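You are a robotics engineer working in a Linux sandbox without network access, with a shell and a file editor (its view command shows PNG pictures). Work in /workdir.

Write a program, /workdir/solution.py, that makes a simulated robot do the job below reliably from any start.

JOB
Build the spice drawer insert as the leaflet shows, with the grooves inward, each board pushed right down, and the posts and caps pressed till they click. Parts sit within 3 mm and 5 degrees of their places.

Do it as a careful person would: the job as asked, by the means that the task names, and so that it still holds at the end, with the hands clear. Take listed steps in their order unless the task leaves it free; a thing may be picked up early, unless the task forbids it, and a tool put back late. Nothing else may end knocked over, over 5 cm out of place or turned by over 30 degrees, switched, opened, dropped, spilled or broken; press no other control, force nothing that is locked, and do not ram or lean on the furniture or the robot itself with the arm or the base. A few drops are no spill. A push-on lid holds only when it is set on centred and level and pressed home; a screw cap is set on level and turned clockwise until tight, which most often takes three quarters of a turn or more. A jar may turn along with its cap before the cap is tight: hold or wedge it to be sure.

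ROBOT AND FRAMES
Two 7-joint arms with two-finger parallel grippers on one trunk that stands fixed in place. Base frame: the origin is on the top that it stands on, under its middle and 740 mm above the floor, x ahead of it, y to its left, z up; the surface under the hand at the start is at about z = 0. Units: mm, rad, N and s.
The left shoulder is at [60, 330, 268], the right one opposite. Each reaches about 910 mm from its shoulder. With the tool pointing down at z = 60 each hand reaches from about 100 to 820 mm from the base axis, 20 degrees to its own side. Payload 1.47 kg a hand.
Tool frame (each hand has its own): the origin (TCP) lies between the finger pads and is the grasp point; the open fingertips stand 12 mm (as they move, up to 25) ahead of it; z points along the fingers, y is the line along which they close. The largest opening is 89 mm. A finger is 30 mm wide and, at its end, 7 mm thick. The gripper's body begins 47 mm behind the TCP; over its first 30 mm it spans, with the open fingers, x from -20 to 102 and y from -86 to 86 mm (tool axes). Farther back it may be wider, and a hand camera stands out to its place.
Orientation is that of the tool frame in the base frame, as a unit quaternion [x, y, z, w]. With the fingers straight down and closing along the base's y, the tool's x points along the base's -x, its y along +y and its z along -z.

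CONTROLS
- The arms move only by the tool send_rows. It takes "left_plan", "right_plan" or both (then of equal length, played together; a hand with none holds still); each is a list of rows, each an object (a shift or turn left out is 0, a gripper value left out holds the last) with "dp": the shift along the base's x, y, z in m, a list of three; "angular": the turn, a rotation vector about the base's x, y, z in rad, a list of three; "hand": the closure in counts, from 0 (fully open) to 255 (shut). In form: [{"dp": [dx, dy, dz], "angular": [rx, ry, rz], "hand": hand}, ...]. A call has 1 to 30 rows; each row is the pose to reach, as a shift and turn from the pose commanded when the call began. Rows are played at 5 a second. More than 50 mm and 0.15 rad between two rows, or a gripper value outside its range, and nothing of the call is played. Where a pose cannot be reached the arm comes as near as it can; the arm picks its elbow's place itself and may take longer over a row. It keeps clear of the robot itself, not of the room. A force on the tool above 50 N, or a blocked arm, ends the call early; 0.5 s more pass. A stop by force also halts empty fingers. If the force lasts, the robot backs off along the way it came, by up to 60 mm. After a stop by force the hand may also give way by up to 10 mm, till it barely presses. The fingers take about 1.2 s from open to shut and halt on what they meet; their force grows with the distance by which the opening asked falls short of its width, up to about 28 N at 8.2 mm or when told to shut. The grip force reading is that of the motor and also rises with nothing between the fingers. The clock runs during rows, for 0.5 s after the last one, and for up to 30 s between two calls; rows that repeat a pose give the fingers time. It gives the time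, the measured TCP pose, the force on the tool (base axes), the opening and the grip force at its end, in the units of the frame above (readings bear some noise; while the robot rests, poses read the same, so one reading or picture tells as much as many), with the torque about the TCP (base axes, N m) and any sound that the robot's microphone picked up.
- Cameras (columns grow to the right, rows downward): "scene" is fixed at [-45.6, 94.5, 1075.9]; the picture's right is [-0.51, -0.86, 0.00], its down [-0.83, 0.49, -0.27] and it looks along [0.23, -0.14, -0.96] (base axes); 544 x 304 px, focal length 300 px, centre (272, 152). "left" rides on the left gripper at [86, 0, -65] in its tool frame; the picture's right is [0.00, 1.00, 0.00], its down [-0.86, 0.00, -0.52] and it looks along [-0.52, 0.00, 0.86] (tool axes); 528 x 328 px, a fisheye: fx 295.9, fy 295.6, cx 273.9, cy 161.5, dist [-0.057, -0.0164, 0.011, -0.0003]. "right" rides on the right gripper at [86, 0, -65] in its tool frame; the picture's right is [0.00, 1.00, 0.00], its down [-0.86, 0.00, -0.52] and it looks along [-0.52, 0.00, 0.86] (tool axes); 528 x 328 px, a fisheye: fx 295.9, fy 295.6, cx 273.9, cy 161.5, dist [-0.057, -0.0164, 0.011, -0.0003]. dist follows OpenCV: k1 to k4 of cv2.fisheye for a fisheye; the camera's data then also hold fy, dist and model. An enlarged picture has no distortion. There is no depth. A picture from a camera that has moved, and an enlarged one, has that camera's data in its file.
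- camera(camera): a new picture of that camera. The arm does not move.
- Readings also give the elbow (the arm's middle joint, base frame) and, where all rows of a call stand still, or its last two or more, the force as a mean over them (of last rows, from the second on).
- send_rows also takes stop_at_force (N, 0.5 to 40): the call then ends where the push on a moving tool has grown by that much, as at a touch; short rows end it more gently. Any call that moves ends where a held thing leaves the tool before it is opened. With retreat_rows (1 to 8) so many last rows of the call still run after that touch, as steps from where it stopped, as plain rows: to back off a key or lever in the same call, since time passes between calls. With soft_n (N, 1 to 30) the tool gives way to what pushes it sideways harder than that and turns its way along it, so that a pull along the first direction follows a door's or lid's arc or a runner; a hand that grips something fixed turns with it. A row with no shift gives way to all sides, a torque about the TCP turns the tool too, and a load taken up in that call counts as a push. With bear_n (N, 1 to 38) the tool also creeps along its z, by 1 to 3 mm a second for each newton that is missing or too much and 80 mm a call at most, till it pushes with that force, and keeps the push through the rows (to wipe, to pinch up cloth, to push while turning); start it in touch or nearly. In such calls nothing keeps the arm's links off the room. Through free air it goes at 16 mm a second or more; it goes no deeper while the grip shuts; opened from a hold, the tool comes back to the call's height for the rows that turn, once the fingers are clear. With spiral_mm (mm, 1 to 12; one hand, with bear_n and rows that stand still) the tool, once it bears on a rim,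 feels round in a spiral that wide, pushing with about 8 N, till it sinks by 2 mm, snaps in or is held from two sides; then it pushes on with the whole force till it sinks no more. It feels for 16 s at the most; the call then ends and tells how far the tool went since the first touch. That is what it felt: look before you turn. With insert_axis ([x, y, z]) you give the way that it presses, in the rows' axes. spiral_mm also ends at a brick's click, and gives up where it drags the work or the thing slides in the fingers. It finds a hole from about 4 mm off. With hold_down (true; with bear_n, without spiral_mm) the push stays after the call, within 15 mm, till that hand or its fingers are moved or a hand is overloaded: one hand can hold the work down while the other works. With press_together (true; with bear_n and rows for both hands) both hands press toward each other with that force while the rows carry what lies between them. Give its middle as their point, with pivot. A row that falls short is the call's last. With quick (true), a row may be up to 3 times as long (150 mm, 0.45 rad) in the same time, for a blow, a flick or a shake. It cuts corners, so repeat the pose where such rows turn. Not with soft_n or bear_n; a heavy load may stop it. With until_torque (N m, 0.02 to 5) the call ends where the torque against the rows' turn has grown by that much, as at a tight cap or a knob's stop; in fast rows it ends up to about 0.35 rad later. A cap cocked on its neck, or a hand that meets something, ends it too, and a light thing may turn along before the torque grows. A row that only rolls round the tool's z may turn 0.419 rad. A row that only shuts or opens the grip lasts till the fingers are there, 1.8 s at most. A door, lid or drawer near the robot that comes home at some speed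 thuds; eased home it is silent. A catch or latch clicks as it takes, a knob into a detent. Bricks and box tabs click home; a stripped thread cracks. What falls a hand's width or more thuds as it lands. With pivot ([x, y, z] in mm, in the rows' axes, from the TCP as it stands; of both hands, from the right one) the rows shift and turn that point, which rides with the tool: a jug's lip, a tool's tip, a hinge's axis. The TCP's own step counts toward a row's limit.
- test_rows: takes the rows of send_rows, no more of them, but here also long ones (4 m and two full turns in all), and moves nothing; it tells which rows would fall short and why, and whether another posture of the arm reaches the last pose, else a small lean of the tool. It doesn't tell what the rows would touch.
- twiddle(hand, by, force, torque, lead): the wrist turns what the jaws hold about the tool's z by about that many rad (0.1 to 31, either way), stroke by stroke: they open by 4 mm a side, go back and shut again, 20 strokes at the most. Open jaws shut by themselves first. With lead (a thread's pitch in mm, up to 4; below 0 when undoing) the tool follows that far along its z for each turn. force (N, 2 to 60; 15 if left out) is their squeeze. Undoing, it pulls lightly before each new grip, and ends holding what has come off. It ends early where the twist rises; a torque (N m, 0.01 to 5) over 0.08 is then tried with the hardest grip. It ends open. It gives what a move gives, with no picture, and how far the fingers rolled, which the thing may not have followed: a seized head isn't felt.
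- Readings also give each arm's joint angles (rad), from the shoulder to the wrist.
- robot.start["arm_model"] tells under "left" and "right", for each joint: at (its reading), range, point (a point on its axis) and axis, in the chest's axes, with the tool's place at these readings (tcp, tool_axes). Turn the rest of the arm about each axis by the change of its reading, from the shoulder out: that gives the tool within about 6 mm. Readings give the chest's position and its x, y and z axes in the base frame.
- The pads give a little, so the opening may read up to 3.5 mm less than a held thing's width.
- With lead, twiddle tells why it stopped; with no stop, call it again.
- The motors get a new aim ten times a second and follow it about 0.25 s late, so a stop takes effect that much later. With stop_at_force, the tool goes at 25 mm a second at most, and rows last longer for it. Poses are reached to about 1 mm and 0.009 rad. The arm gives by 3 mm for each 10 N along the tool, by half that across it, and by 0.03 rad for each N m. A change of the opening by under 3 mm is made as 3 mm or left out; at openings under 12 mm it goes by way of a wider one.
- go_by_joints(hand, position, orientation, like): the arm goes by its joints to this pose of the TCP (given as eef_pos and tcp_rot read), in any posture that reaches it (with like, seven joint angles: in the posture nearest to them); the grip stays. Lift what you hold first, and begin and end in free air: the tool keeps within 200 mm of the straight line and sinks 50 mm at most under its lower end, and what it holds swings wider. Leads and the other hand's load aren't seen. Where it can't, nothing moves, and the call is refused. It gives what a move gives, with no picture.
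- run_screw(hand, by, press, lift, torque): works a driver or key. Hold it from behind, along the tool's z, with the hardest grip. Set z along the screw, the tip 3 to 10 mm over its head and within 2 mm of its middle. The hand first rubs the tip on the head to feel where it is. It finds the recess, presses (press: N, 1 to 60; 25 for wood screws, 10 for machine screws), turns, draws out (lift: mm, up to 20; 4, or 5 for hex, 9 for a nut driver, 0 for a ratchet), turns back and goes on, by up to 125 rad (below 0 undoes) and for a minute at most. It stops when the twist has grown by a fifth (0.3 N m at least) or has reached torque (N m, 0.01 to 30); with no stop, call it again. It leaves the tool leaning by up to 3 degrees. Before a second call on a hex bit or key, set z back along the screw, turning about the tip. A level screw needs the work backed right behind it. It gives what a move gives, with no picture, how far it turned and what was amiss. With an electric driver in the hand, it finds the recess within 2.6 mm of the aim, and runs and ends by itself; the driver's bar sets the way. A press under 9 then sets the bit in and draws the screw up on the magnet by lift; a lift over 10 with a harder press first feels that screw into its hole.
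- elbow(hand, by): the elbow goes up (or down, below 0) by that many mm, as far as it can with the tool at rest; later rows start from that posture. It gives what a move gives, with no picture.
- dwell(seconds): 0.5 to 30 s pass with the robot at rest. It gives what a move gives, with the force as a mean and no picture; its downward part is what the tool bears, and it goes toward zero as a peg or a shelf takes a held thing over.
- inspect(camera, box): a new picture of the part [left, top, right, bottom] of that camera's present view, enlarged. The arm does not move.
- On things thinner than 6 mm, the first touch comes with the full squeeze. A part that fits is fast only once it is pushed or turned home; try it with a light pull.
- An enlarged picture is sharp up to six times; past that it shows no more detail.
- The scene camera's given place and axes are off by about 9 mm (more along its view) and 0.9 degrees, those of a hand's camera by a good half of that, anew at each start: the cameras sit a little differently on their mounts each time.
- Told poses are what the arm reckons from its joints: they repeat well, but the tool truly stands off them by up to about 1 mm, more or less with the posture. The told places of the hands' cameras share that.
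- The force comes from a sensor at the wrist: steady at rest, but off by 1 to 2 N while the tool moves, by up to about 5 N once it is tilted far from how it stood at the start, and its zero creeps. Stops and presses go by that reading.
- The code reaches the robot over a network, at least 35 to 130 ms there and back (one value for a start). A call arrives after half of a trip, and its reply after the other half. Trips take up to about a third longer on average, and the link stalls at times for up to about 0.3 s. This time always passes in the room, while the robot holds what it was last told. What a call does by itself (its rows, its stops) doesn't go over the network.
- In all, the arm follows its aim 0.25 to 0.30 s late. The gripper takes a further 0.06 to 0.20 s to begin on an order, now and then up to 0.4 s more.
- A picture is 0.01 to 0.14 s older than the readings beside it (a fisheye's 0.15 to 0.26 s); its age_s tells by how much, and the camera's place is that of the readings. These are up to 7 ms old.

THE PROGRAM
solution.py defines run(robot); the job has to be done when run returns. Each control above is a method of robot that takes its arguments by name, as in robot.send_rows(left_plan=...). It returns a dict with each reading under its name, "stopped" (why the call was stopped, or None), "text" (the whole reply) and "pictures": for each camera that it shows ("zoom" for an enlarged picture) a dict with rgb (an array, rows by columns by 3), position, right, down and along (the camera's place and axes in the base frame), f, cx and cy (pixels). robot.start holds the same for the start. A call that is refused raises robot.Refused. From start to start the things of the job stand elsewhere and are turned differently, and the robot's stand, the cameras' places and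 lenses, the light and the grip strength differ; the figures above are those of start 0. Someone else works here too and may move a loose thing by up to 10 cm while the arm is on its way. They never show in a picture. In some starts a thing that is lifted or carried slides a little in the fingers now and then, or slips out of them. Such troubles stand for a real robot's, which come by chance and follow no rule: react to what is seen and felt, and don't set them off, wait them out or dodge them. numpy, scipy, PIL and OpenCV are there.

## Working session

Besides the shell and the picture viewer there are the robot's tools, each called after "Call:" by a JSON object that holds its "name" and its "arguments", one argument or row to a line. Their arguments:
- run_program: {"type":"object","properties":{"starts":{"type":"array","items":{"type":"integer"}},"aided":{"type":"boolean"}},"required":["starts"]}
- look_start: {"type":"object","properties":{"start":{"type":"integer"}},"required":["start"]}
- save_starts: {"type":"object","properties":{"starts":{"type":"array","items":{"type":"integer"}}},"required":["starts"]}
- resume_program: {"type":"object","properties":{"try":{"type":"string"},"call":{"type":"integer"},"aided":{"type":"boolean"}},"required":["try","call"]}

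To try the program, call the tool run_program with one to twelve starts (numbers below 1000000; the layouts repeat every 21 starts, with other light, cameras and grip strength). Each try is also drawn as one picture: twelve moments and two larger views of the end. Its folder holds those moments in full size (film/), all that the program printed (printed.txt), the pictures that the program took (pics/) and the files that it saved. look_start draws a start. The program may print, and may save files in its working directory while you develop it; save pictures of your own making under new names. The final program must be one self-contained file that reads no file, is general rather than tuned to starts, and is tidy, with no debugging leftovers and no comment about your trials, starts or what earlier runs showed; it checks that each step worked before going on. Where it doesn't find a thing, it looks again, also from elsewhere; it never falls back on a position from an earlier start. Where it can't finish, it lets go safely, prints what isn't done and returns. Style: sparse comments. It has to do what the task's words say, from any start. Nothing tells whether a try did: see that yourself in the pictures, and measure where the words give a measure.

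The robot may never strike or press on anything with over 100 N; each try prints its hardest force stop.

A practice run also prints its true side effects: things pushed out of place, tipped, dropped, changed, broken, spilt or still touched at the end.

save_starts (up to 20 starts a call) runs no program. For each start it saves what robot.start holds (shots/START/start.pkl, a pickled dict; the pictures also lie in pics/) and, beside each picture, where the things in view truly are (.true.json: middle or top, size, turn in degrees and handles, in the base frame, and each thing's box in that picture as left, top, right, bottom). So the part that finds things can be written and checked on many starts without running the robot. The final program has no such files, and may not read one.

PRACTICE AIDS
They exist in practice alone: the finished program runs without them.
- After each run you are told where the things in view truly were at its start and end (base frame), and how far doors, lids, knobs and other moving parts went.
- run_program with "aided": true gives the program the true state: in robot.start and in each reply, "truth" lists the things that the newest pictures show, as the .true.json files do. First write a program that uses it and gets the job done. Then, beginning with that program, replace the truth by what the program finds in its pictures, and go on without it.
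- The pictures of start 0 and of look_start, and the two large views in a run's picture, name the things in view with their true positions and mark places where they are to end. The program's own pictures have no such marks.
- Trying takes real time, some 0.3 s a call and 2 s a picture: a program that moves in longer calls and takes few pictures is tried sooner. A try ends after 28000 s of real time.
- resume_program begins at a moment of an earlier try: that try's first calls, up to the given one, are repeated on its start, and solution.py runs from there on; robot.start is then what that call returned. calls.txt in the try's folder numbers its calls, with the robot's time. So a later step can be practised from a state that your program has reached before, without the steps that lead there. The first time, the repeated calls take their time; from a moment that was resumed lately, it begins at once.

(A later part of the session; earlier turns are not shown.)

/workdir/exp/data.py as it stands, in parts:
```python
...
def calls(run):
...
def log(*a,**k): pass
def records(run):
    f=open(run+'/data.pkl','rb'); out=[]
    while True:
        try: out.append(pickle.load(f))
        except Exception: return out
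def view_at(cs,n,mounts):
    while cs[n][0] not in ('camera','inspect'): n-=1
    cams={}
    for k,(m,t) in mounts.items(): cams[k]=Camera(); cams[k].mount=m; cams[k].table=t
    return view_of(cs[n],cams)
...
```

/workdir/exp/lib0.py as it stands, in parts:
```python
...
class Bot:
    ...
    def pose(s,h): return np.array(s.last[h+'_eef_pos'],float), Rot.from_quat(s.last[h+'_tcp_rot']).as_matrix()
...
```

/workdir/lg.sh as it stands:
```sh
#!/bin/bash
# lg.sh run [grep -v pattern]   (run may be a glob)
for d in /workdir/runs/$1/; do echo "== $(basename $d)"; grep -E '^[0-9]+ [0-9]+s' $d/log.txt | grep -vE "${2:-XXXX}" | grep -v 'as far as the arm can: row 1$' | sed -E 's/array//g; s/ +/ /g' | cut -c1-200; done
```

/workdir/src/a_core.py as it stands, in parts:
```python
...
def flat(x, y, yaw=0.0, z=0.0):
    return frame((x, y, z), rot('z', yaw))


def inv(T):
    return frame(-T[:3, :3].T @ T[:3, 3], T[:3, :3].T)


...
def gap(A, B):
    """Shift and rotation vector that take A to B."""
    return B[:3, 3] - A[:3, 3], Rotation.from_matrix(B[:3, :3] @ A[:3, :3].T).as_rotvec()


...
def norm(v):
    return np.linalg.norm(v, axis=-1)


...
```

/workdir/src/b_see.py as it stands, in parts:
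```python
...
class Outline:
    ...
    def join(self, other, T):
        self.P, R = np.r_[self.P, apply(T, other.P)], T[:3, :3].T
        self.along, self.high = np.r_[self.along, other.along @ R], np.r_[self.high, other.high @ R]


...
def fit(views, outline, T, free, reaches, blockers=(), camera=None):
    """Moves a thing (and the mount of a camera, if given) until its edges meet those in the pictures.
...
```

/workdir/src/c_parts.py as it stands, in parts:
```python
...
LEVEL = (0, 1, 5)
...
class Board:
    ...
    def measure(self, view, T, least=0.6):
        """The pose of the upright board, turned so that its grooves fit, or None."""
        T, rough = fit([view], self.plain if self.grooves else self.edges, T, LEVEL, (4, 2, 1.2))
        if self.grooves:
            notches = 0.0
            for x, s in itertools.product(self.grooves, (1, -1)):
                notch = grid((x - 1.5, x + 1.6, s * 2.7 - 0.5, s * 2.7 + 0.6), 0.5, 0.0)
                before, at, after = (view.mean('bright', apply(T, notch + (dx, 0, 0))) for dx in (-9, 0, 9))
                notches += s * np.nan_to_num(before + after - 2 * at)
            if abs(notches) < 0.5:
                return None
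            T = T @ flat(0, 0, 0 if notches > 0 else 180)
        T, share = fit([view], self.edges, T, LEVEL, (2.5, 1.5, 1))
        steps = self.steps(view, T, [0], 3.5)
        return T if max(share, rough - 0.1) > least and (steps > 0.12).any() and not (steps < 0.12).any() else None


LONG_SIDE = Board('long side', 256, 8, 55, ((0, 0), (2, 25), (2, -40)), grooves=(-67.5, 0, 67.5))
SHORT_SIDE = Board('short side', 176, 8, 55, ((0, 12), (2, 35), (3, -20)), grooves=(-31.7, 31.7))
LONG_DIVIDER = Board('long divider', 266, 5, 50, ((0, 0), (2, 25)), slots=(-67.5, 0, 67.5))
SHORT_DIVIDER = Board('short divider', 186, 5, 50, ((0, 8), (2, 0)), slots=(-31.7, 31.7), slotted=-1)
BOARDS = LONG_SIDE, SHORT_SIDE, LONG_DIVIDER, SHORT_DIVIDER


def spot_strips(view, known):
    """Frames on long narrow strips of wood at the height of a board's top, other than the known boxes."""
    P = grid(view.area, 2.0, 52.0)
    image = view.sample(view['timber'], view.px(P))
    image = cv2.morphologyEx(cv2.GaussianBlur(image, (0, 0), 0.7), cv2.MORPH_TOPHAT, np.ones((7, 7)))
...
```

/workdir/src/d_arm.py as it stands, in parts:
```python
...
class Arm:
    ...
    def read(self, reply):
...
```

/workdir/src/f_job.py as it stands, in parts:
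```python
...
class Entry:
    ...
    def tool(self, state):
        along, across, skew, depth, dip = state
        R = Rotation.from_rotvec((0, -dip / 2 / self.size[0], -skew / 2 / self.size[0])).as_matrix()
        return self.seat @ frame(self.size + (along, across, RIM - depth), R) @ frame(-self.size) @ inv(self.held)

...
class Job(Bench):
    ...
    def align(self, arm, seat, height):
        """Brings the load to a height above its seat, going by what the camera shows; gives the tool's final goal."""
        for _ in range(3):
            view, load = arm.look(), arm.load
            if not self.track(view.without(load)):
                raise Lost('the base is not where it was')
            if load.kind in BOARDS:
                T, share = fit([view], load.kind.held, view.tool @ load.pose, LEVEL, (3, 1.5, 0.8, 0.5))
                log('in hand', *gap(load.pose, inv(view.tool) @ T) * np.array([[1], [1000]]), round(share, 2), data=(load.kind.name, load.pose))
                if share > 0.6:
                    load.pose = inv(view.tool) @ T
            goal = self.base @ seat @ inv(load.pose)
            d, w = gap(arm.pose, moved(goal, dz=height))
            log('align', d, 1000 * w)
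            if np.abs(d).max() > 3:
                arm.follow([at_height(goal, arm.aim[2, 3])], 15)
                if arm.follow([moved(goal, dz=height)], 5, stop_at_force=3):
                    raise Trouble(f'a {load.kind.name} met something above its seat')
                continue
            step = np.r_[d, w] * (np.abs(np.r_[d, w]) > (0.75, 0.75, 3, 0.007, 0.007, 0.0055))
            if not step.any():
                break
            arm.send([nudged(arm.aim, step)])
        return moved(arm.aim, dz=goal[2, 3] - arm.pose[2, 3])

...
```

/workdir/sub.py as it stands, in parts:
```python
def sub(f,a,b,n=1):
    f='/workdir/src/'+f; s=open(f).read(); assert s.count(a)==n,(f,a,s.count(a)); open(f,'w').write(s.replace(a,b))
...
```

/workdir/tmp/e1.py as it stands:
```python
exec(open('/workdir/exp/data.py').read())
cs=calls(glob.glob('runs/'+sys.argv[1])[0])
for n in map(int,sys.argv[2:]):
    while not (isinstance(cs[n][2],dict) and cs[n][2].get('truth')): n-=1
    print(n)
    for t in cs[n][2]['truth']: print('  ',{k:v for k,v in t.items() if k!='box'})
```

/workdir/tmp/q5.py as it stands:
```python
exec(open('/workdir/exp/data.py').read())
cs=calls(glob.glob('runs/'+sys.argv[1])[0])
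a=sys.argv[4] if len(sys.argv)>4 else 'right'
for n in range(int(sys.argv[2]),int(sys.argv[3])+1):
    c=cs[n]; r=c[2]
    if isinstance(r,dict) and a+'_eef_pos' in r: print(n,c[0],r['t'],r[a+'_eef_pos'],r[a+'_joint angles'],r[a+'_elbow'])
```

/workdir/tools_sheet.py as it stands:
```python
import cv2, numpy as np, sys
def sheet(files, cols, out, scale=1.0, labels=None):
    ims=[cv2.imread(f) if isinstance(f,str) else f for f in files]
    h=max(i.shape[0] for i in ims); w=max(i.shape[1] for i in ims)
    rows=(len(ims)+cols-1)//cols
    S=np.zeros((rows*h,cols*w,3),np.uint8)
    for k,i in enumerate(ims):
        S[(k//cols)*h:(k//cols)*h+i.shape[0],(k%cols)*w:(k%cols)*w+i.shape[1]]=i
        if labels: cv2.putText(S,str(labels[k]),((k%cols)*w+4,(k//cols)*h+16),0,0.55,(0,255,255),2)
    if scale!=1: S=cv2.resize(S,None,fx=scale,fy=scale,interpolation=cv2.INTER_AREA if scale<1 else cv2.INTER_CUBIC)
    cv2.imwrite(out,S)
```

```bash
cd /workdir && cat exp/data.py; cat tmp/show.py; python tmp/show.py 049_start49 491 962 430 1312 2>&1 | tail -3; python - <<'E'
import glob,re,numpy as np
rows=[]
for f in sorted(glob.glob('/workdir/runs/04[0-9]*/log.txt')):
    first=False
    for l in open(f):
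        if ' grip ' in l: first=True
        if 'in hand' in l and first:
            first=False
            v=[float(x) for x in re.findall(r'-?\d+\.?\d*',l.split('in hand')[1])]
            rows.append((f.split('/')[3],l.split()[0],*v))
a=np.array([r[2:] for r in rows]); print(len(a))
print('x',np.percentile(a[:,0],[0,1,5,50,95,99,100]).round(1))
print('y',np.percentile(a[:,1],[0,1,5,50,95,99,100]).round(1))
print('yaw',np.percentile(a[:,5],[0,1,5,50,95,99,100]).round(1))
print('share',np.percentile(a[:,6],[0,1,5,25,50,95,99,100]).round(2))
for r in rows:
    if abs(r[7])>10 or r[8]<0.7 or abs(r[3])>1.5: print(r)
E
```

```text
import sys,glob,pickle,time,os
sys.path.insert(0,'/workdir')
for _f in sorted(glob.glob('/workdir/src/*.py')): exec(compile(open(_f).read(),_f,'exec'))
from tools_sheet import sheet
np.set_printoptions(precision=2, suppress=True, linewidth=220)
def calls(run):
    f=open(run+'/calls.pkl','rb'); out=[]
    while True:
        try: c=pickle.load(f)
        except Exception: return out
        if c[0]=='skip': out+=[out[0]]*c[1]; continue
        if isinstance(c[2],dict):
            if 'left_grip_width' in c[2]: last=c[2]
            else: c[2].update({k:v for k,v in last.items() if k.startswith(('left_','right_'))})
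        out.append(c)
def pic(p): return dict(p,rgb=cv2.imdecode(p['rgb'],1))
def view_of(c,cams):
    n,kw,r=c; cam=kw['camera']; p=r['pictures'].get('zoom') or r['pictures'][cam]
    v=View(pic(p),cams[cam],r[cam+'_grip_width']); v.name=cam; v.truth=r.get('truth'); return v
TAGS='Rcal0 Rcal1 Rcal2 Rcal3 Rcal4 Rlong Rshort Rcap0 Rcap1 Lpost0 Lpost1 Lcal0 Lcal1 Lcal2'.split()
def survey(i):
    cs=calls(f'/workdir/runs/01{2 if i<10 else 3}_start{i}'); out={}; k=-1; cams={'left':Camera(),'right':Camera()}
    for c in cs:
        if c[0]=='camera': k+=1; out[TAGS[k]]=view_of(c,cams); out[TAGS[k]].zooms=[]
        if c[0]=='inspect': out[TAGS[k]].zooms.append(view_of(c,cams))
    return out
def truth(V,name):
    out={}
    for v in V.values():
        for t in v.truth:
            if t['name']==name: out[tuple(t['centre'])]=t
    return list(out.values())
def ortho(v,x0,x1,y0,y1,res,z=0,image=None):
    X,Y=np.meshgrid(np.arange(x1,x0,-res),np.arange(y1,y0,-res),indexing='ij')
    P=np.stack([X,Y,0*X+z],-1); uv=v.px(P)
    return v.sample(v.rgb if image is None else image,uv),v.inside(uv)&~hidden(v.eye,P,v.blockers,2),P
def bgr(im): return np.ascontiguousarray(np.clip(im,0,255).astype(np.uint8)[...,::-1])
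def draw(v,outline,T,scale=1,im=None,col=(0,0,255)):
    if im is None: im=cv2.resize(bgr(v.rgb),None,fx=scale,fy=scale,interpolation=cv2.INTER_CUBIC)
    for u in v.px(apply(T,outline.P)):
        if np.abs(u).max()<3000: cv2.circle(im,tuple(np.round(((u+.5)*scale-.5)*16).astype(int)),12,col,-1,cv2.LINE_AA,4)
    return im
def rectified(v,T,w,h,res,tick=1,gain=1.0):
    """picture on plane z=0 of frame T; x right, y up"""
    X,Y=np.meshgrid(np.arange(-w,w,res)+res/2,np.arange(h,-h,-res)-res/2)
    P=apply(T,np.stack([X,Y,0*X],-1)); im=bgr(v.sample(v.rgb,v.px(P))*gain)
    H,W=im.shape[:2]
    for k in range(-int(w),int(w)+1,tick):
        x=int(round((k+w)/res)); cv2.line(im,(x,H-1),(x,H-(14 if k%5==0 else 6)),(0,255,255) if k else (0,0,255),1)
    for k in range(-int(h),int(h)+1,tick):
        y=int(round((h-k)/res)); cv2.line(im,(0,y),(14 if k%5==0 else 6,y),(0,255,255) if k else (0,0,255),1)
    return im
def profile(v,T,a,b,half=0.5,kind='bright',res=0.05):
    a,b=np.array(a,float),np.array(b,float); L=norm(b-a); u=(b-a)/L; n=np.cross(u,(0,0,1))
    s=np.arange(0,L,res); P=a+s[:,None,None]*u+np.linspace(-half,half,9)[:,None]*n
    y=v.sample(v[kind],v.px(apply(T,P))).mean(1); d=gaussian_filter1d(y,3,order=1)/res
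    pk=[k for k in range(1,len(s)-1) if abs(d[k])>=abs(d[k-1]) and abs(d[k])>abs(d[k+1]) and abs(d[k])>0.15*np.abs(d).max()]
    return [(round(float((a+s[k]*u)@u),2),round(float(d[k]),2)) for k in pk]
def log(*a,**k): pass
def records(run):
    f=open(run+'/data.pkl','rb'); out=[]
    while True:
        try: out.append(pickle.load(f))
        except Exception: return out
def view_at(cs,n,mounts):
    while cs[n][0] not in ('camera','inspect'): n-=1
    cams={}
    for k,(m,t) in mounts.items(): cams[k]=Camera(); cams[k].mount=m; cams[k].table=t
    return view_of(cs[n],cams)
KINDS={'Standing':STANDING,'Lying':LYING,'Cap':CAP}
exec(open('/workdir/exp/data.py').read())
# show.py run n n n ... : pictures at or before these calls
cs=calls(glob.glob('runs/'+sys.argv[1])[0]); ims=[]
for n in map(int,sys.argv[2:]):
    while cs[n][0] not in ('camera','inspect'): n-=1
    p=list(cs[n][2]['pictures'].values())[0]; im=cv2.imdecode(p['rgb'],1)[...,::-1].copy()
    im=cv2.resize(im,(round(im.shape[1]*328/im.shape[0]),328)); cv2.putText(im,str(n),(5,15),0,0.5,(0,255,255),1); ims.append(im)
rows=[[]]
for im in ims:
    if sum(i.shape[1] for i in rows[-1])+im.shape[1]>1600: rows.append([])
    rows[-1].append(im)
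W=max(sum(i.shape[1] for i in r) for r in rows)
cv2.imwrite('tmp/s.png',np.vstack([np.hstack(r+[np.zeros((328,W-sum(i.shape[1] for i in r),3),np.uint8)]) for r in rows]))
294
x [-1.8 -1.6 -0.8  0.   1.   1.8  2.2]
y [-4.6 -1.6 -0.6  0.   1.   2.   4. ]
yaw [-62.2 -33.8 -16.5   0.8   4.1  34.7  60. ]
share [0.32 0.4  0.51 0.78 0.87 0.97 1.   1.  ]
('041_start13', '771', 0.04, 0.7, -0.0, 0.0, -0.0, -27.44, 0.32)
('041_start15', '595', 0.44, 0.89, -0.0, -0.0, 0.0, -23.37, 0.45)
('041_start15', '659', 0.15, 1.53, -0.0, -0.0, 0.0, -32.95, 0.51)
('041_start16', '467', -0.29, 0.97, -0.0, 0.0, -0.0, -15.49, 0.6)
('041_start17', '591', -0.42, -1.54, -0.0, 0.0, 0.0, 32.94, 0.4)
('041_start17', '810', 0.84, 0.36, -0.0, -0.0, -0.0, 2.17, 0.67)
('041_start22', '629', -1.26, 1.0, -0.0, -0.0, 0.0, -9.71, 0.62)
('041_start23', '415', -0.14, -0.05, -0.0, 0.0, 0.0, 33.82, 0.55)
('043_start26', '639', -0.08, -1.52, -0.0, 0.0, 0.0, 30.83, 0.51)
('043_start28', '754', -0.09, -0.26, -0.0, -0.0, -0.0, 2.32, 0.66)
('043_start28', '847', 0.31, 4.02, -0.0, 0.0, -0.0, -62.18, 0.36)
('043_start30', '839', 0.95, 2.0, -0.0, -0.0, 0.0, -25.18, 0.48)
('043_start30', '899', -0.06, 1.92, -0.0, -0.0, 0.0, -27.76, 0.48)
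('043_start32', '543', 0.06, -0.96, -0.0, 0.0, 0.0, 34.62, 0.43)
('043_start34', '399', 0.36, 1.82, -0.0, -0.0, 0.0, -25.29, 0.46)
('043_start35', '998', -0.09, -1.78, -0.0, 0.0, -0.0, 22.96, 0.52)
('049_start43', '405', -0.1, -2.07, -0.0, 0.0, 0.0, 33.12, 0.55)
('049_start43', '520', -0.8, -4.58, -0.0, -0.0, -0.0, 60.03, 0.47)
('049_start44', '752', 0.56, -0.94, -0.0, 0.0, 0.0, 42.01, 0.44)
('049_start45', '422', 1.79, 0.48, -0.48, -6.2, -0.0, -23.15, 0.4)
('049_start45', '530', -0.16, 0.84, -0.0, -0.0, 0.0, -39.65, 0.5)
('049_start46', '663', 0.95, 0.18, -0.0, 0.0, -0.0, 1.55, 0.66)
('049_start46', '760', 1.95, -1.32, -0.0, 0.0, -0.0, 27.8, 0.46)
('049_start47', '676', -0.65, 1.68, -0.0, -0.0, -0.0, -27.97, 0.47)
('049_start47', '1093', 0.0, 0.2, -0.0, 0.0, -0.0, -8.02, 0.58)
('049_start49', '491', 0.06, 1.81, -0.0, 0.0, -0.0, -31.46, 0.67)
('049_start49', '812', 0.37, 1.95, -0.0, 0.0, -0.0, -33.04, 0.66)
('049_start49', '962', 0.25, 3.38, -0.0, 0.0, -0.0, -50.87, 0.71)
('049_start50', '744', 0.01, 1.45, -0.0, -0.0, 0.0, -18.24, 0.55)
('049_start51', '639', -0.59, -0.35, -0.0, 0.0, 0.0, 3.62, 0.69)
('049_start57', '498', 0.52, 1.93, -0.0, 0.0, -0.0, -33.32, 0.47)
('049_start58', '484', -0.33, -1.13, -0.0, 0.0, 0.0, 35.31, 0.55)
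```

View /workdir/tmp/s.png

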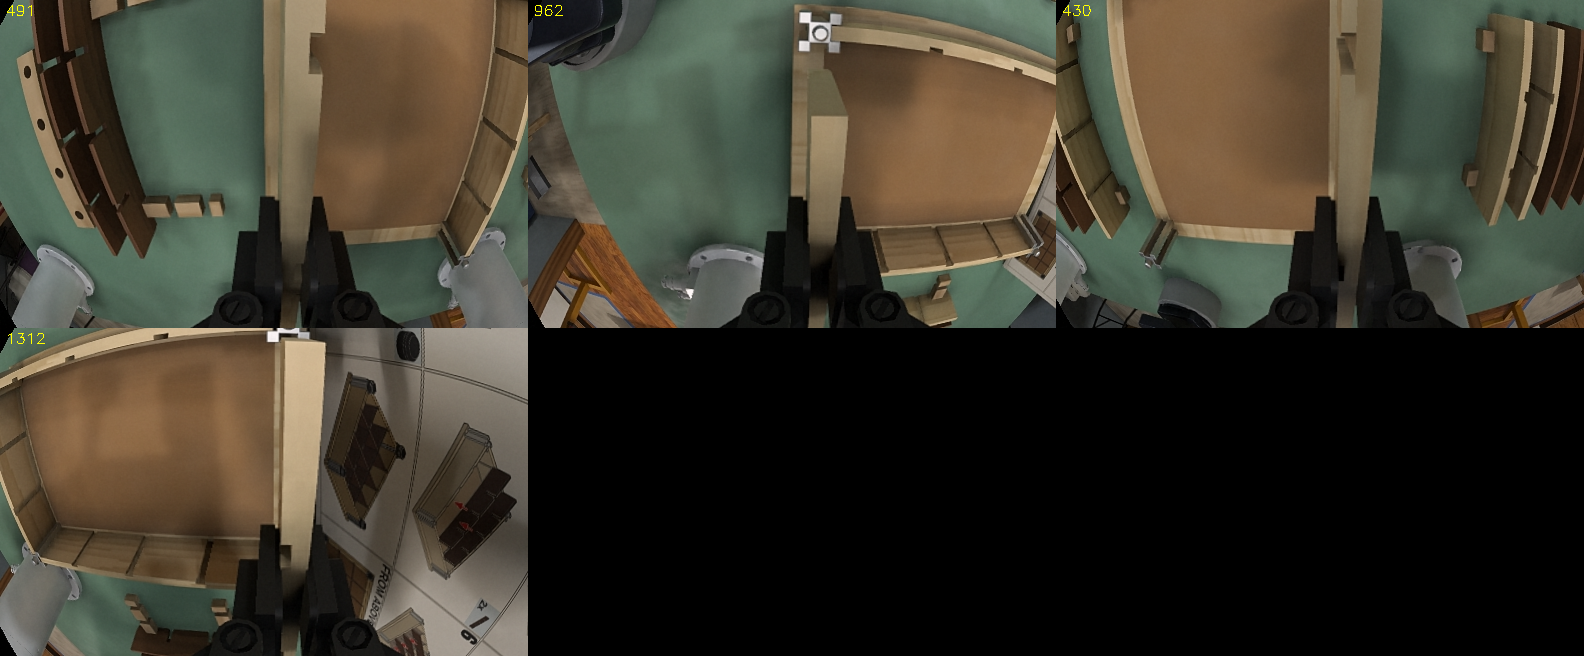

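```bash
cd /workdir && nproc && cat > tmp/h1.py <<'E'
exec(open('/workdir/exp/data.py').read())
from multiprocessing import Pool
def one(run):
    cs=calls(run); out=[]; last=-99
    for n,tag,d,m in records(run):
        if tag!='in hand': continue
        first=n-last>12; last=n
        if not first: continue
        kind=next(b for b in BOARDS if b.name==d[0]); pose=d[1]
        if abs(pose[0,1])>1e-3 and 0: continue
        v=view_at(cs,n,m); res=[]
        for reaches in ((3,1.5,0.8,0.5),(1.2,0.8,0.5),(0.8,0.6,0.5)):
            T,s=fit([v],kind.held,v.tool@pose,LEVEL,reaches)
            p=inv(v.tool)@T
            res.append((round(float((p[:3,3]-pose[:3,3])@pose[:3,0]),1),round(float(p[:3,3]@p[:3,1]*np.sign(p[1,1])),2),round(float(1000*p[0,1]*np.sign(p[1,1]))),round(float(s),2)))
        out.append((os.path.basename(run),n,d[0],res))
    return out
if __name__=='__main__':
    runs=sorted(glob.glob('/workdir/runs/049*')+glob.glob('/workdir/runs/043*')+glob.glob('/workdir/runs/041*'))
    with Pool(4) as p: R=[r for o in p.map(one,runs) for r in o]
    pickle.dump(R,open('tmp/h1.pkl','wb'))
    for r in R:
        if abs(r[3][0][2])>9 or r[3][0][3]<0.7 or abs(r[3][1][2])>9 or r[3][1][3]<0.6: print(*r)
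    print(len(R))
E
timeout 550 python tmp/h1.py
```

```text
2
041_start13 771 short divider [(-0.0, 0.69, 27, 0.32), (-0.0, 0.24, -3, 0.89), (-0.0, 0.24, -3, 0.89)]
041_start15 595 long side [(-0.4, 0.89, 23, 0.45), (-0.6, -0.77, -1, 0.92), (-0.6, -0.76, -1, 0.92)]
041_start15 659 long side [(-0.1, 1.55, 33, 0.51), (-0.3, -0.59, 3, 0.85), (-0.3, -0.59, 3, 0.85)]
041_start16 467 long side [(0.3, 0.97, 15, 0.6), (0.2, -0.27, -3, 0.85), (0.2, -0.27, -3, 0.85)]
041_start17 591 short side [(-0.4, -1.13, -33, 0.4), (-0.5, 0.33, -3, 0.94), (-0.5, 0.33, -3, 0.94)]
041_start17 762 long divider [(0.1, 0.34, -2, 0.68), (0.1, 0.34, -2, 0.68), (-0.1, 0.34, -2, 0.77)]
041_start17 810 long divider [(-0.8, 0.35, -2, 0.67), (-0.5, 0.37, -2, 0.83), (-0.5, 0.37, -2, 0.83)]
041_start22 629 short side [(1.3, 0.87, 10, 0.62), (0.3, 0.86, 10, 0.6), (0.3, 0.86, 10, 0.6)]
041_start23 415 long side [(-0.1, -1.38, -34, 0.55), (-0.0, 0.07, -2, 0.94), (-0.0, 0.07, -2, 0.94)]
041_start24 606 short side [(-0.1, -0.35, -3, 0.67), (-0.1, -0.34, -3, 0.67), (-0.1, -0.34, -3, 0.67)]
041_start24 701 short side [(-1.1, -0.46, -5, 0.65), (-0.3, -0.43, -5, 0.69), (-0.2, -0.44, -5, 0.68)]
041_start24 789 short side [(-0.2, -0.42, -4, 0.67), (-0.2, -0.41, -4, 0.66), (-0.2, -0.41, -4, 0.64)]
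041_start24 1246 short divider [(-0.1, 2.26, 50, 0.37), (-0.0, 0.25, 4, 0.55), (-0.0, 0.3, 5, 0.57)]
043_start26 639 short side [(-0.1, -1.15, -31, 0.51), (-0.1, 0.19, -2, 0.85), (-0.1, 0.19, -2, 0.85)]
043_start28 754 long side [(0.1, -0.26, -2, 0.66), (0.1, -0.26, -2, 0.66), (0.1, -0.26, -2, 0.66)]
043_start28 847 short side [(-0.3, 1.89, 62, 0.36), (-0.1, -0.26, -3, 0.8), (-0.1, -0.29, -3, 0.81)]
043_start30 839 long side [(-0.9, 2.02, 25, 0.48), (0.9, -0.33, -3, 0.49), (-0.1, -0.34, -4, 0.49)]
043_start30 899 long side [(0.1, 1.91, 28, 0.48), (0.2, -0.19, -3, 0.92), (0.2, -0.19, -3, 0.92)]
043_start32 543 short side [(0.1, -0.55, -35, 0.43), (0.0, 0.62, -2, 0.84), (0.0, 0.62, -2, 0.84)]
043_start34 399 long side [(-0.4, 1.83, 25, 0.46), (-0.5, -0.09, -2, 0.83), (-0.5, -0.08, -2, 0.87)]
043_start35 998 short side [(-0.1, -1.51, -23, 0.52), (-0.1, 0.02, 1, 0.8), (-0.1, 0.03, 1, 0.8)]
049_start43 405 long side [(-0.1, -2.06, -33, 0.55), (0.1, 0.29, 0, 0.92), (0.1, 0.29, 0, 0.92)]
049_start43 520 short side [(-0.8, -3.84, -60, 0.47), (-1.0, 0.33, 0, 0.91), (-0.1, 0.34, 0, 0.82)]
049_start44 752 short side [(0.6, -0.45, -42, 0.44), (0.6, 0.51, -1, 0.87), (-0.1, 0.52, -1, 0.91)]
049_start45 422 long side [(-1.9, 0.45, 23, 0.4), (0.2, -1.09, 4, 0.61), (0.2, -0.77, -2, 0.48)]
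049_start45 530 short side [(0.2, 0.36, 40, 0.5), (0.2, -0.61, 2, 0.82), (0.2, -0.61, 2, 0.82)]
049_start46 663 long side [(1.0, 0.18, -2, 0.66), (0.5, 0.18, -2, 0.66), (-0.1, 0.18, -2, 0.64)]
049_start46 760 short side [(1.9, -1.04, -28, 0.46), (0.9, 0.91, -1, 0.53), (0.2, -0.52, -2, 0.51)]
049_start47 676 long side [(0.7, 1.67, 28, 0.47), (0.5, -0.24, 0, 0.84), (-0.3, -0.25, 0, 0.93)]
049_start47 1093 short divider [(-0.0, 0.2, 8, 0.58), (-0.0, 0.2, 8, 0.58), (0.0, 0.2, 8, 0.58)]
049_start49 491 long side [(-0.1, 1.8, 31, 0.67), (0.1, -0.57, -3, 0.85), (0.1, -0.57, -3, 0.85)]
049_start49 536 long side [(0.2, 1.8, 29, 0.6), (0.2, 1.8, 29, 0.61), (0.0, 1.79, 29, 0.63)]
049_start49 613 long side [(0.4, 1.86, 31, 0.61), (0.3, 1.86, 31, 0.61), (0.0, 1.86, 30, 0.57)]
049_start49 702 long side [(0.6, 1.77, 30, 0.59), (0.6, 1.78, 30, 0.59), (0.3, 1.76, 29, 0.63)]
049_start49 812 long side [(-0.4, 1.15, 33, 0.66), (-0.4, -0.43, -1, 0.94), (-0.4, -0.43, -1, 0.94)]
049_start49 905 long side [(1.8, 1.25, 34, 0.64), (-0.4, 1.25, 33, 0.58), (-0.4, 1.25, 33, 0.61)]
049_start49 962 short side [(-0.2, 1.63, 51, 0.71), (-0.1, -0.5, -3, 0.91), (-0.1, -0.5, -3, 0.91)]
049_start49 1015 short side [(0.3, 1.63, 46, 0.65), (0.3, 1.63, 46, 0.67), (0.3, 1.63, 46, 0.65)]
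049_start49 1087 short side [(0.0, 1.6, 44, 0.65), (0.0, 1.6, 44, 0.65), (0.0, 1.6, 43, 0.65)]
049_start49 1169 short side [(-0.0, 1.64, 42, 0.69), (-0.0, 1.64, 42, 0.71), (-0.0, 1.64, 42, 0.71)]
049_start50 744 long side [(-0.0, 0.99, 18, 0.55), (-0.2, -0.69, -1, 0.61), (-0.1, -0.3, -7, 0.43)]
049_start51 639 short side [(-0.6, -0.3, -4, 0.69), (-0.6, -0.35, -4, 0.72), (-0.6, -0.36, -5, 0.72)]
049_start57 498 long side [(-0.5, 1.95, 33, 0.47), (-0.6, -0.24, 1, 0.99), (-0.6, -0.24, 1, 0.99)]
049_start58 400 long side [(0.2, 1.01, -4, 0.8), (0.2, 1.0, 15, 0.38), (0.2, -0.1, -3, 0.28)]
049_start58 484 long side [(0.3, -1.12, -35, 0.55), (0.4, 0.59, -8, 0.76), (0.5, 0.32, 9, 0.29)]
049_start58 781 short divider [(-0.0, 1.05, -3, 0.87), (-0.0, 1.83, 25, 0.35), (-0.0, 0.0, 6, 0.33)]
310
```

```bash
cd /workdir && cat sub.py && cat > tmp/ed50.py <<'E'
from sub import *
sub(C,'''        return T if max(share, rough - 0.1) > least and (steps > 0.12).any() and not (steps < 0.12).any() else None
''','''        return T if max(share, rough - 0.1) > least and (steps > 0.12).any() and not (steps < 0.12).any() else None

    def in_hand(self, view, pose):
        """Where the view shows a held board in the tool's frame; it has to lie flat between the pads."""
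        found = [(0.55, pose)]
        for aside in (0, 0.9, -0.9):
            T = view.tool @ pose @ flat(0, aside)
            for free, reaches in ((LEVEL, (1.2, 0.8)), ((0,), (3, 1.5)), (LEVEL, (0.8, 0.5))):
                T, share = fit([view], self.held, T, free, reaches)
            T = inv(view.tool) @ T
            if abs(T[:3, 3] @ T[:3, 1]) < 1.4 and norm(T[::2, 1][:2]) < 0.012:
                found.append((share, T))
        return max(found, key=lambda f: f[0])[1]
''')
sub(F,'''                T, share = fit([view], load.kind.held, view.tool @ load.pose, LEVEL, (3, 1.5, 0.8, 0.5))
                log('in hand', *gap(load.pose, inv(view.tool) @ T) * np.array([[1], [1000]]), round(share, 2), data=(load.kind.name, load.pose))
                if share > 0.6:
                    load.pose = inv(view.tool) @ T
''','''                log('in hand', *gap(load.pose, load.kind.in_hand(view, load.pose)) * np.array([[1], [1000]]), data=(load.kind.name, load.pose))
                load.pose = load.kind.in_hand(view, load.pose)
''')
E
python tmp/ed50.py; cat > tmp/h2.py <<'E'
exec(open('/workdir/exp/data.py').read())
from multiprocessing import Pool
def one(run):
    cs=calls(run); out=[]; last=-99
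    for n,tag,d,m in records(run):
        if tag!='in hand': continue
        first=n-last>12; last=n
        if not first: continue
        kind=next(b for b in BOARDS if b.name==d[0]); pose=d[1]
        v=view_at(cs,n,m); p=kind.in_hand(v,pose)
        out.append((n,d[0][0]+d[0].split()[1][0],'NONE' if p is pose else (round(float((p[:3,3]-pose[:3,3])@pose[:3,0]),1),round(float(p[:3,3]@p[:3,1]*np.sign(p[1,1])),1),round(float(1000*p[0,1]*np.sign(p[1,1])))), 'off' if abs(pose[0,1])+abs(pose[2,1])>0.006 else ''))
    return os.path.basename(run),out
if __name__=='__main__':
    runs=sorted(glob.glob('/workdir/runs/049*')+glob.glob('/workdir/runs/043*'))
    with Pool(2) as p:
        for r,o in p.map(one,runs): print(r,' '.join(f'{k}{x}{f}'.replace(' ','') for n,k,x,f in o))
E
timeout 550 python tmp/h2.py
```

```text
def sub(f,a,b,n=1):
    f='/workdir/src/'+f; s=open(f).read(); assert s.count(a)==n,(f,a,s.count(a)); open(f,'w').write(s.replace(a,b))
def block(f,a,b,new):
    f='/workdir/src/'+f; s=open(f).read(); assert s.count(a)==1,(f,a,s.count(a)); i=s.index(a); j=s.index(b,i) if b else len(s); open(f,'w').write(s[:i]+new+s[j:])
A,B,C,D,E,F='a_core.py b_see.py c_parts.py d_arm.py e_room.py f_job.py'.split()
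043_start25 
043_start26 ls(0.3,0.2,-1) ls(-0.0,0.3,-2) ss(1.2,0.6,2) ss(-0.1,0.2,-2) ld(0.3,0.3,-3) ld(0.4,0.5,0) sd(0.0,0.3,-2) sd(0.0,0.4,-1) sd(0.0,0.4,-1)
043_start27 ls(0.9,0.5,-1) ls(-0.9,0.4,0) ss(0.4,0.5,-1) ss(-0.3,0.4,-3) ld(0.4,0.5,-1) ld(0.8,0.5,-1) sd(-0.0,0.5,-2) sd(-0.0,0.5,0) sd(-0.0,0.5,-1)
043_start28 ls(0.4,-0.1,1) ls(0.1,-0.3,-2) ss(1.6,-0.5,0) ss(-0.1,-0.3,-3) ss(0.2,-0.3,0) ld(-1.3,-0.2,-1) ld(0.1,-0.2,-1) sd(-0.0,-0.2,-1) sd(0.0,-0.3,-1) sd(0.0,-0.3,-1)
043_start30 ls(-2.4,-0.4,-4) ls(0.2,-0.2,-3) ss(0.9,0.0,0) ss(0.1,-0.1,-1) ld(0.4,-0.0,0) ld(-0.1,0.1,0) sd(0.0,-0.0,-1) sd(0.0,-0.0,0) sd(0.0,-0.0,-1)
043_start31 
043_start32 ls(-0.3,0.5,-4) ls(0.8,0.7,-1) ss(-0.2,0.7,0) ss(0.0,0.6,-2) ld(0.1,0.6,-2) ld(0.2,0.7,-2) sd(0.0,0.7,-1) sd(0.0,0.7,-1) sd(0.0,0.7,-2)
043_start34 ls(-0.5,-0.1,-2) ls(-0.5,0.1,-1) ss(-1.7,0.1,-2) ss(-0.8,-0.1,-4) ld(-0.2,0.1,0) ld(-0.2,-0.0,-2) sd(-0.0,-0.1,-3) sd(-0.0,0.0,-2) sd(-0.0,0.0,-2)
043_start35 ls(-0.5,0.2,1) ls(-0.5,0.2,4) ss(0.7,0.1,3) ss(-0.1,0.0,1) ld(-0.3,-0.1,-1) ld(-0.7,0.0,2) sd(0.0,0.0,2) sd(0.0,0.1,1) sd(0.0,0.0,2)
043_start36 
043_start37 ls(0.1,0.4,-1) ls(-0.6,0.2,-3) ss(0.5,0.3,-1) ss(-0.5,0.2,-2) ld(-0.3,0.3,-2) ld(0.2,0.3,-2) sd(0.0,0.3,-1) sd(0.0,0.3,-1) sd(0.0,0.3,-2)
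043_start38 ls(0.1,-0.1,-4) ls(0.1,-0.1,-4) ss(0.4,0.1,0) ss(-0.4,-0.0,-1) ld(0.2,0.1,0) ld(0.7,0.0,-1) sd(-0.0,0.1,-1) sd(-0.0,0.1,0) sd(-0.0,0.1,0)
049_start42 ls(-0.7,-0.3,2) ls(-0.2,-0.3,1) ss(0.1,-0.4,0) ss(-0.2,-0.3,2) ld(-0.3,-0.3,0) ld(-0.2,-0.3,1) sd(-0.0,-0.4,0) sd(0.0,-0.4,0) sd(-0.0,-0.4,0)
049_start43 ls(-0.3,0.1,-2) ls(0.1,0.3,0) ss(0.7,0.3,-1) ss(-1.0,0.3,0) ld(0.0,0.2,-1) ld(-0.2,0.3,0) sd(0.0,0.2,0) sd(0.0,0.2,0) sd(0.0,0.2,0)
049_start44 ls(0.2,0.5,-2) ls(0.7,0.5,-2) ss(0.5,0.6,-1) ss(0.6,0.5,-1) ld(0.4,0.6,0) ld(-1.8,0.6,0) sd(-0.0,0.5,0) sd(0.0,0.6,1) sd(-0.0,0.6,0)
049_start45 ls(0.2,-1.1,4) ls(0.4,-0.6,1) ss(0.2,-0.6,2) ss(2.1,-0.7,0) ld(-0.7,-0.5,2) ld(-0.2,-0.6,0) sd(-0.0,-0.7,0) sd(-0.0,-0.7,0) sd(-0.0,-0.6,0)
049_start46 ls(-0.8,0.2,-2) ls(1.0,0.2,-2) ss(-0.9,0.3,-1) ss(1.9,0.9,0) ld(-0.7,0.3,-1) ld(0.0,0.1,-2) sd(-0.0,0.2,-2) sd(-0.0,0.3,-1) sd(-0.0,0.3,-1)
049_start47 ls(-0.5,-0.3,-1) ls(0.5,-0.2,0) ss(-1.5,-0.2,1) ss(1.5,-0.0,4) ld(-0.2,-0.2,1) ld(-0.2,-0.2,1) sd(0.0,-0.1,2) sd(-0.0,-0.1,2) sd(0.0,0.2,8)
049_start48 ls(-1.3,-0.3,2) ls(-1.0,-0.3,3) ss(-0.8,-0.3,2) ss(1.9,-0.3,3) ld(-0.7,-0.3,2) ld(0.0,-0.3,3) sd(0.0,-0.2,3) sd(0.0,-0.4,1) sd(0.0,-0.3,3)
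049_start49 ls(-0.2,-0.5,-4) ls(0.1,-0.6,-3) lsNONEoff lsNONEoff lsNONEoff ls(-0.4,-0.4,-1) lsNONEoff ss(-0.1,-0.5,-3) ssNONEoff ssNONEoff ssNONEoff ss(-0.3,-0.3,-1) ss(-0.3,-0.5,-3) ld(-0.4,-0.4,-2) ld(-0.4,-0.3,-2) sd(-0.0,-0.5,-3) sd(-0.0,-0.5,-3) sd(-0.0,-0.6,-4)
049_start50 ls(-0.3,-0.7,-1) ls(0.3,-0.3,-2) ls(-0.2,-0.1,-2) ss(-0.0,0.0,-1) ss(-0.0,-0.2,-3) ld(-0.2,-0.1,-2) ld(-0.2,-0.1,-2) sd(-0.0,-0.2,-3) sd(-0.0,-0.1,-3) sd(-0.0,-0.1,-4)
049_start51 ls(0.2,-0.1,2) ls(0.0,-0.3,-3) ss(0.1,-0.2,3) ss(-0.6,-0.4,-5) ld(0.1,-0.2,0) ld(0.1,-0.2,-1) sd(-0.0,-0.2,0) sd(-0.0,-0.3,-2) sd(-0.0,-0.2,0)
049_start57 ls(-0.2,-0.2,2) ls(-0.6,-0.2,1) ss(0.2,-0.3,0) ss(0.5,-0.4,-1) ld(-1.0,-0.3,0) ld(-0.4,-0.3,-1) sd(-0.0,-0.3,1) sd(-0.0,-0.3,0) sd(-0.0,-0.3,0)
049_start58 ls(0.2,1.0,-4) ls(0.3,0.9,-4)off ls(0.4,0.6,-9) ss(1.5,0.9,-4) ss(-1.3,1.0,-6) ld(0.4,1.1,-1) ld(1.2,1.1,-1) sd(-0.0,1.0,-3) sd(-0.0,1.0,-3) sd(-0.0,1.1,-3)
```

```bash
cd /workdir && sed -i "s/r\['t'\]/r.get('t')/" tmp/q5.py && python tmp/q5.py 049_start50 84 93; for s in 44 45 46 48 49 57 58; do ./lg.sh 049_start$s | grep -E "==|slid|room"; done; python - <<'E'
exec(open('/workdir/exp/data.py').read())
for run in sorted(glob.glob('runs/049*')+glob.glob('runs/047*')):
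    cs=calls(run)
    for n,c in enumerate(cs):
        if c[0]=='send_rows' and c[1].get('bear_n')==20 and len(c[1]['right_plan'])>3:
            r0,r=cs[n-1][2],c[2]
            print(run[-11:],n,r0['right_eef_pos'],r0['right_joint angles'],'->',r['right_joint angles'],r['right_ft_force'],round(r['t']-r0['t'],1))
E
```

```text
84 camera None [305.8, -202.1, 119.0] [0.436, -0.688, -0.335, 3.065, 0.649, 0.63, -1.754] [-67.0, -408.2, 525.9]
85 test_rows None [305.8, -202.1, 119.0] [0.436, -0.688, -0.335, 3.065, 0.649, 0.63, -1.754] [-67.0, -408.2, 525.9]
86 test_rows None [305.8, -202.1, 119.0] [0.436, -0.688, -0.335, 3.065, 0.649, 0.63, -1.754] [-67.0, -408.2, 525.9]
87 send_rows 122.2 [250.5, -188.8, 38.8] [0.232, -0.41, 0.557, 3.047, 0.457, 0.494, -0.183] [-21.0, -321.1, 554.0]
88 send_rows 123.9 [251.0, -188.3, 24.4] [0.215, -0.314, 0.574, 3.049, 0.45, 0.396, -0.18] [6.0, -311.8, 560.2]
89 send_rows 125.1 [251.2, -188.0, 24.1] [0.213, -0.311, 0.579, 3.049, 0.449, 0.391, -0.171] [7.0, -312.1, 560.1]
90 send_rows 127.6 [273.9, -165.6, 23.2] [0.099, -0.194, 0.654, 2.948, 0.288, 0.365, -0.042] [42.0, -299.9, 564.1]
91 send_rows 128.4 [273.9, -165.5, 23.2] [0.099, -0.194, 0.653, 2.948, 0.29, 0.365, -0.042] [42.0, -299.9, 564.1]
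92 send_rows 130.4 [273.6, -165.6, 113.0] [0.209, -0.59, 0.508, 2.876, 0.358, 0.829, -0.12] [-67.9, -330.8, 537.0]
93 test_rows None [273.6, -165.6, 113.0] [0.209, -0.59, 0.508, 2.876, 0.358, 0.829, -0.12] [-67.9, -330.8, 537.0]
== 049_start44
81 101s room 110
100 141s slid [44. 0. 0.] (([0.28, 3.98, 0. ]), ([0. , 0. , 0.04]))
== 049_start45
88 106s room 137
107 142s slid [16. 0. 0.] (([-0.03, 3.07, 0. ]), ([ 0. , 0. , -0.01]))
== 049_start46
87 104s room 130
106 141s slid [24. 0. 0.] (([0.87, 4.58, 0. ]), ([0. , 0. , 0.05]))
== 049_start48
82 102s room 132
101 139s slid [20. 0. 0.] (([-3.75, 2.3 , 0. ]), ([0. , 0. , 0.01]))
== 049_start49
88 111s room 91
108 149s slid [16. 40. 0.] (([ 3.45, -3.14, 0. ]), ([ 0. , 0. , -0.03]))
== 049_start57
84 103s room 80
105 143s slid [44. 8. 0.] (([-5.85, 0.96, 0. ]), ([ 0. , 0. , -0.04]))
== 049_start58
82 108s room 101
102 147s slid [12. 40. 0.] (([ 2.29, -7.98, 0. ]), ([ 0. , 0. , -0.03]))
121 169s slid [-2.29 7.98 0. ] (([ 2.92, -2.61, 0. ]), ([ 0. , 0. , -0.02]))
047_start36 90 [243.3, -190.5, 24.0] [0.958, -0.328, -0.438, 3.079, -0.374, 0.387, 0.363] -> [1.042, -0.183, -0.538, 2.957, -0.211, 0.353, 0.182] [-10.8, -0.1, 22.8] 3.0
049_start44 87 [277.4, -169.4, 24.0] [-0.112, -0.23, 0.881, 2.937, 0.478, 0.391, -0.216] -> [-0.332, -0.063, 0.918, 2.819, 0.157, 0.36, -0.087] [-0.3, 0.9, 16.4] 2.9
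049_start45 94 [274.0, -185.9, 24.0] [-0.183, -0.302, 0.962, 2.967, 0.627, 0.424, -0.351] -> [-0.274, -0.237, 0.977, 2.923, 0.541, 0.403, -0.333] [-8.6, -1.2, 22.2] 1.4
049_start46 93 [290.1, -167.6, 23.9] [-0.113, -0.175, 0.824, 2.906, 0.354, 0.375, -0.152] -> [-0.22, -0.077, 0.829, 2.836, 0.187, 0.358, -0.093] [0.5, 1.9, 11.4] 1.8
049_start48 88 [296.3, -186.2, 23.7] [-0.108, -0.182, 0.75, 2.925, 0.349, 0.372, -0.22] -> [-0.18, -0.117, 0.752, 2.873, 0.26, 0.367, -0.206] [-13.6, -5.1, 29.9] 1.8
049_start49 94 [275.8, -189.9, 24.1] [-0.201, -0.305, 0.962, 2.967, 0.632, 0.428, -0.37] -> [-0.398, -0.166, 1.161, 2.854, 0.367, 0.379, -0.106] [0.1, -4.1, 20.4] 2.8
049_start50 90 [251.2, -188.0, 24.1] [0.213, -0.311, 0.579, 3.049, 0.449, 0.391, -0.171] -> [0.099, -0.194, 0.654, 2.948, 0.288, 0.365, -0.042] [-0.4, -1.0, 4.2] 2.5
049_start57 90 [243.9, -190.2, 24.1] [1.042, -0.339, -0.553, 3.07, -0.468, 0.401, 0.426] -> [1.148, -0.194, -0.668, 2.95, -0.283, 0.358, 0.225] [-11.7, -1.7, 23.0] 2.9
049_start58 88 [293.8, -200.8, 24.3] [-0.103, -0.218, 0.721, 2.955, 0.4, 0.379, -0.291] -> [-0.19, -0.106, 0.843, 2.859, 0.164, 0.36, -0.021] [-3.7, -10.1, 22.1] 2.8
```

```bash
cd /workdir && python tmp/show.py 049_start50 84 99 110 123; ls runs/049_start50/film | head -20; python tmp/e1.py 049_start50 84 | head -30; python tmp/e1.py 049_start50 123 | head
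```

```text
00_0s.png
01_52s.png
02_93s.png
03_169s.png
04_240s.png
05_374s.png
06_526s.png
07_767s.png
08_899s.png
09_1107s.png
10_1292s.png
11_1573s.png
84
   {'name': 'insert base', 'centre': [250.0, -188.0, 6.0], 'size': [300.0, 220.0, 12.0], 'yaw': -93.0, 'tilt': 0, 'foot_top_z': [0.0, 12.0]}
   {'name': 'long side', 'centre': [310.0, 55.0, 28.0], 'size': [256.0, 8.0, 55.0], 'yaw': 0.0, 'tilt': 0, 'foot_top_z': [0.0, 55.0]}
   {'name': 'short side', 'centre': [275.0, -380.0, 28.0], 'size': [176.0, 8.0, 55.0], 'yaw': 0.0, 'tilt': 0, 'foot_top_z': [0.0, 55.0]}
   {'name': 'long divider', 'centre': [310.0, 125.0, 25.0], 'size': [266.0, 5.0, 50.0], 'yaw': 0.0, 'tilt': 0, 'foot_top_z': [0.0, 50.0]}
   {'name': 'long side', 'centre': [310.0, 20.0, 28.0], 'size': [256.0, 8.0, 55.0], 'yaw': 0.0, 'tilt': 0, 'foot_top_z': [0.0, 55.0]}
   {'name': 'short side', 'centre': [275.0, -415.0, 28.0], 'size': [176.0, 8.0, 55.0], 'yaw': -180.0, 'tilt': 0, 'foot_top_z': [0.0, 55.0]}
   {'name': 'long divider', 'centre': [310.0, 90.0, 25.0], 'size': [266.0, 5.0, 50.0], 'yaw': 0.0, 'tilt': 0, 'foot_top_z': [0.0, 50.0]}
   {'name': 'short divider', 'centre': [275.0, -450.0, 25.0], 'size': [186.0, 5.0, 50.0], 'yaw': 0.0, 'tilt': 0, 'foot_top_z': [0.0, 50.0]}
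   {'name': 'short divider', 'centre': [275.0, -485.0, 25.0], 'size': [186.0, 5.0, 50.0], 'yaw': 0.0, 'tilt': 0, 'foot_top_z': [0.0, 50.0]}
   {'name': 'short divider', 'centre': [275.0, -520.0, 25.0], 'size': [186.0, 5.0, 50.0], 'yaw': 0.0, 'tilt': 0, 'foot_top_z': [0.0, 50.0]}
   {'name': 'corner post', 'centre': [200.0, 190.0, 39.0], 'size': [22.0, 22.0, 75.0], 'yaw': -90.0, 'tilt': 0, 'foot_top_z': [1.0, 76.0]}
   {'name': 'post cap', 'centre': [237.0, -642.0, 8.0], 'size': [27.0, 27.0, 15.0], 'yaw': -116.0, 'tilt': 0, 'foot_top_z': [0.0, 15.0]}
   {'name': 'corner post', 'centre': [219.0, 272.0, 11.0], 'size': [22.0, 22.0, 75.0], 'yaw': -13.0, 'tilt': 90, 'foot_top_z': [0.0, 22.0]}
   {'name': 'post cap', 'centre': [361.0, -646.0, 8.0], 'size': [27.0, 27.0, 15.0], 'yaw': 80.0, 'tilt': 0, 'foot_top_z': [0.0, 15.0]}
   {'name': 'corner post', 'centre': [322.0, 245.0, 11.0], 'size': [22.0, 22.0, 75.0], 'yaw': -6.0, 'tilt': 90, 'foot_top_z': [0.0, 22.0]}
   {'name': 'post cap', 'centre': [404.0, -567.0, 8.0], 'size': [27.0, 27.0, 15.0], 'yaw': -125.0, 'tilt': 0, 'foot_top_z': [0.0, 15.0]}
123
   {'name': 'insert base', 'centre': [267.0, -149.0, 6.0], 'size': [300.0, 220.0, 12.0], 'yaw': -92.0, 'tilt': 0, 'foot_top_z': [0.0, 12.0]}
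   {'name': 'long side', 'centre': [310.0, 55.0, 28.0], 'size': [256.0, 8.0, 55.0], 'yaw': 0.0, 'tilt': 0, 'foot_top_z': [0.0, 55.0]}
   {'name': 'short side', 'centre': [275.0, -380.0, 28.0], 'size': [176.0, 8.0, 55.0], 'yaw': 0.0, 'tilt': 0, 'foot_top_z': [0.0, 55.0]}
   {'name': 'long divider', 'centre': [310.0, 125.0, 25.0], 'size': [266.0, 5.0, 50.0], 'yaw': 0.0, 'tilt': 0, 'foot_top_z': [0.0, 50.0]}
   {'name': 'long side', 'centre': [310.0, 20.0, 28.0], 'size': [256.0, 8.0, 55.0], 'yaw': 0.0, 'tilt': 0, 'foot_top_z': [0.0, 55.0]}
   {'name': 'short side', 'centre': [275.0, -415.0, 28.0], 'size': [176.0, 8.0, 55.0], 'yaw': -180.0, 'tilt': 0, 'foot_top_z': [0.0, 55.0]}
   {'name': 'long divider', 'centre': [310.0, 90.0, 25.0], 'size': [266.0, 5.0, 50.0], 'yaw': 0.0, 'tilt': 0, 'foot_top_z': [0.0, 50.0]}
   {'name': 'short divider', 'centre': [275.0, -450.0, 25.0], 'size': [186.0, 5.0, 50.0], 'yaw': 0.0, 'tilt': 0, 'foot_top_z': [0.0, 50.0]}
   {'name': 'short divider', 'centre': [275.0, -485.0, 25.0], 'size': [186.0, 5.0, 50.0], 'yaw': 0.0, 'tilt': 0, 'foot_top_z': [0.0, 50.0]}
```

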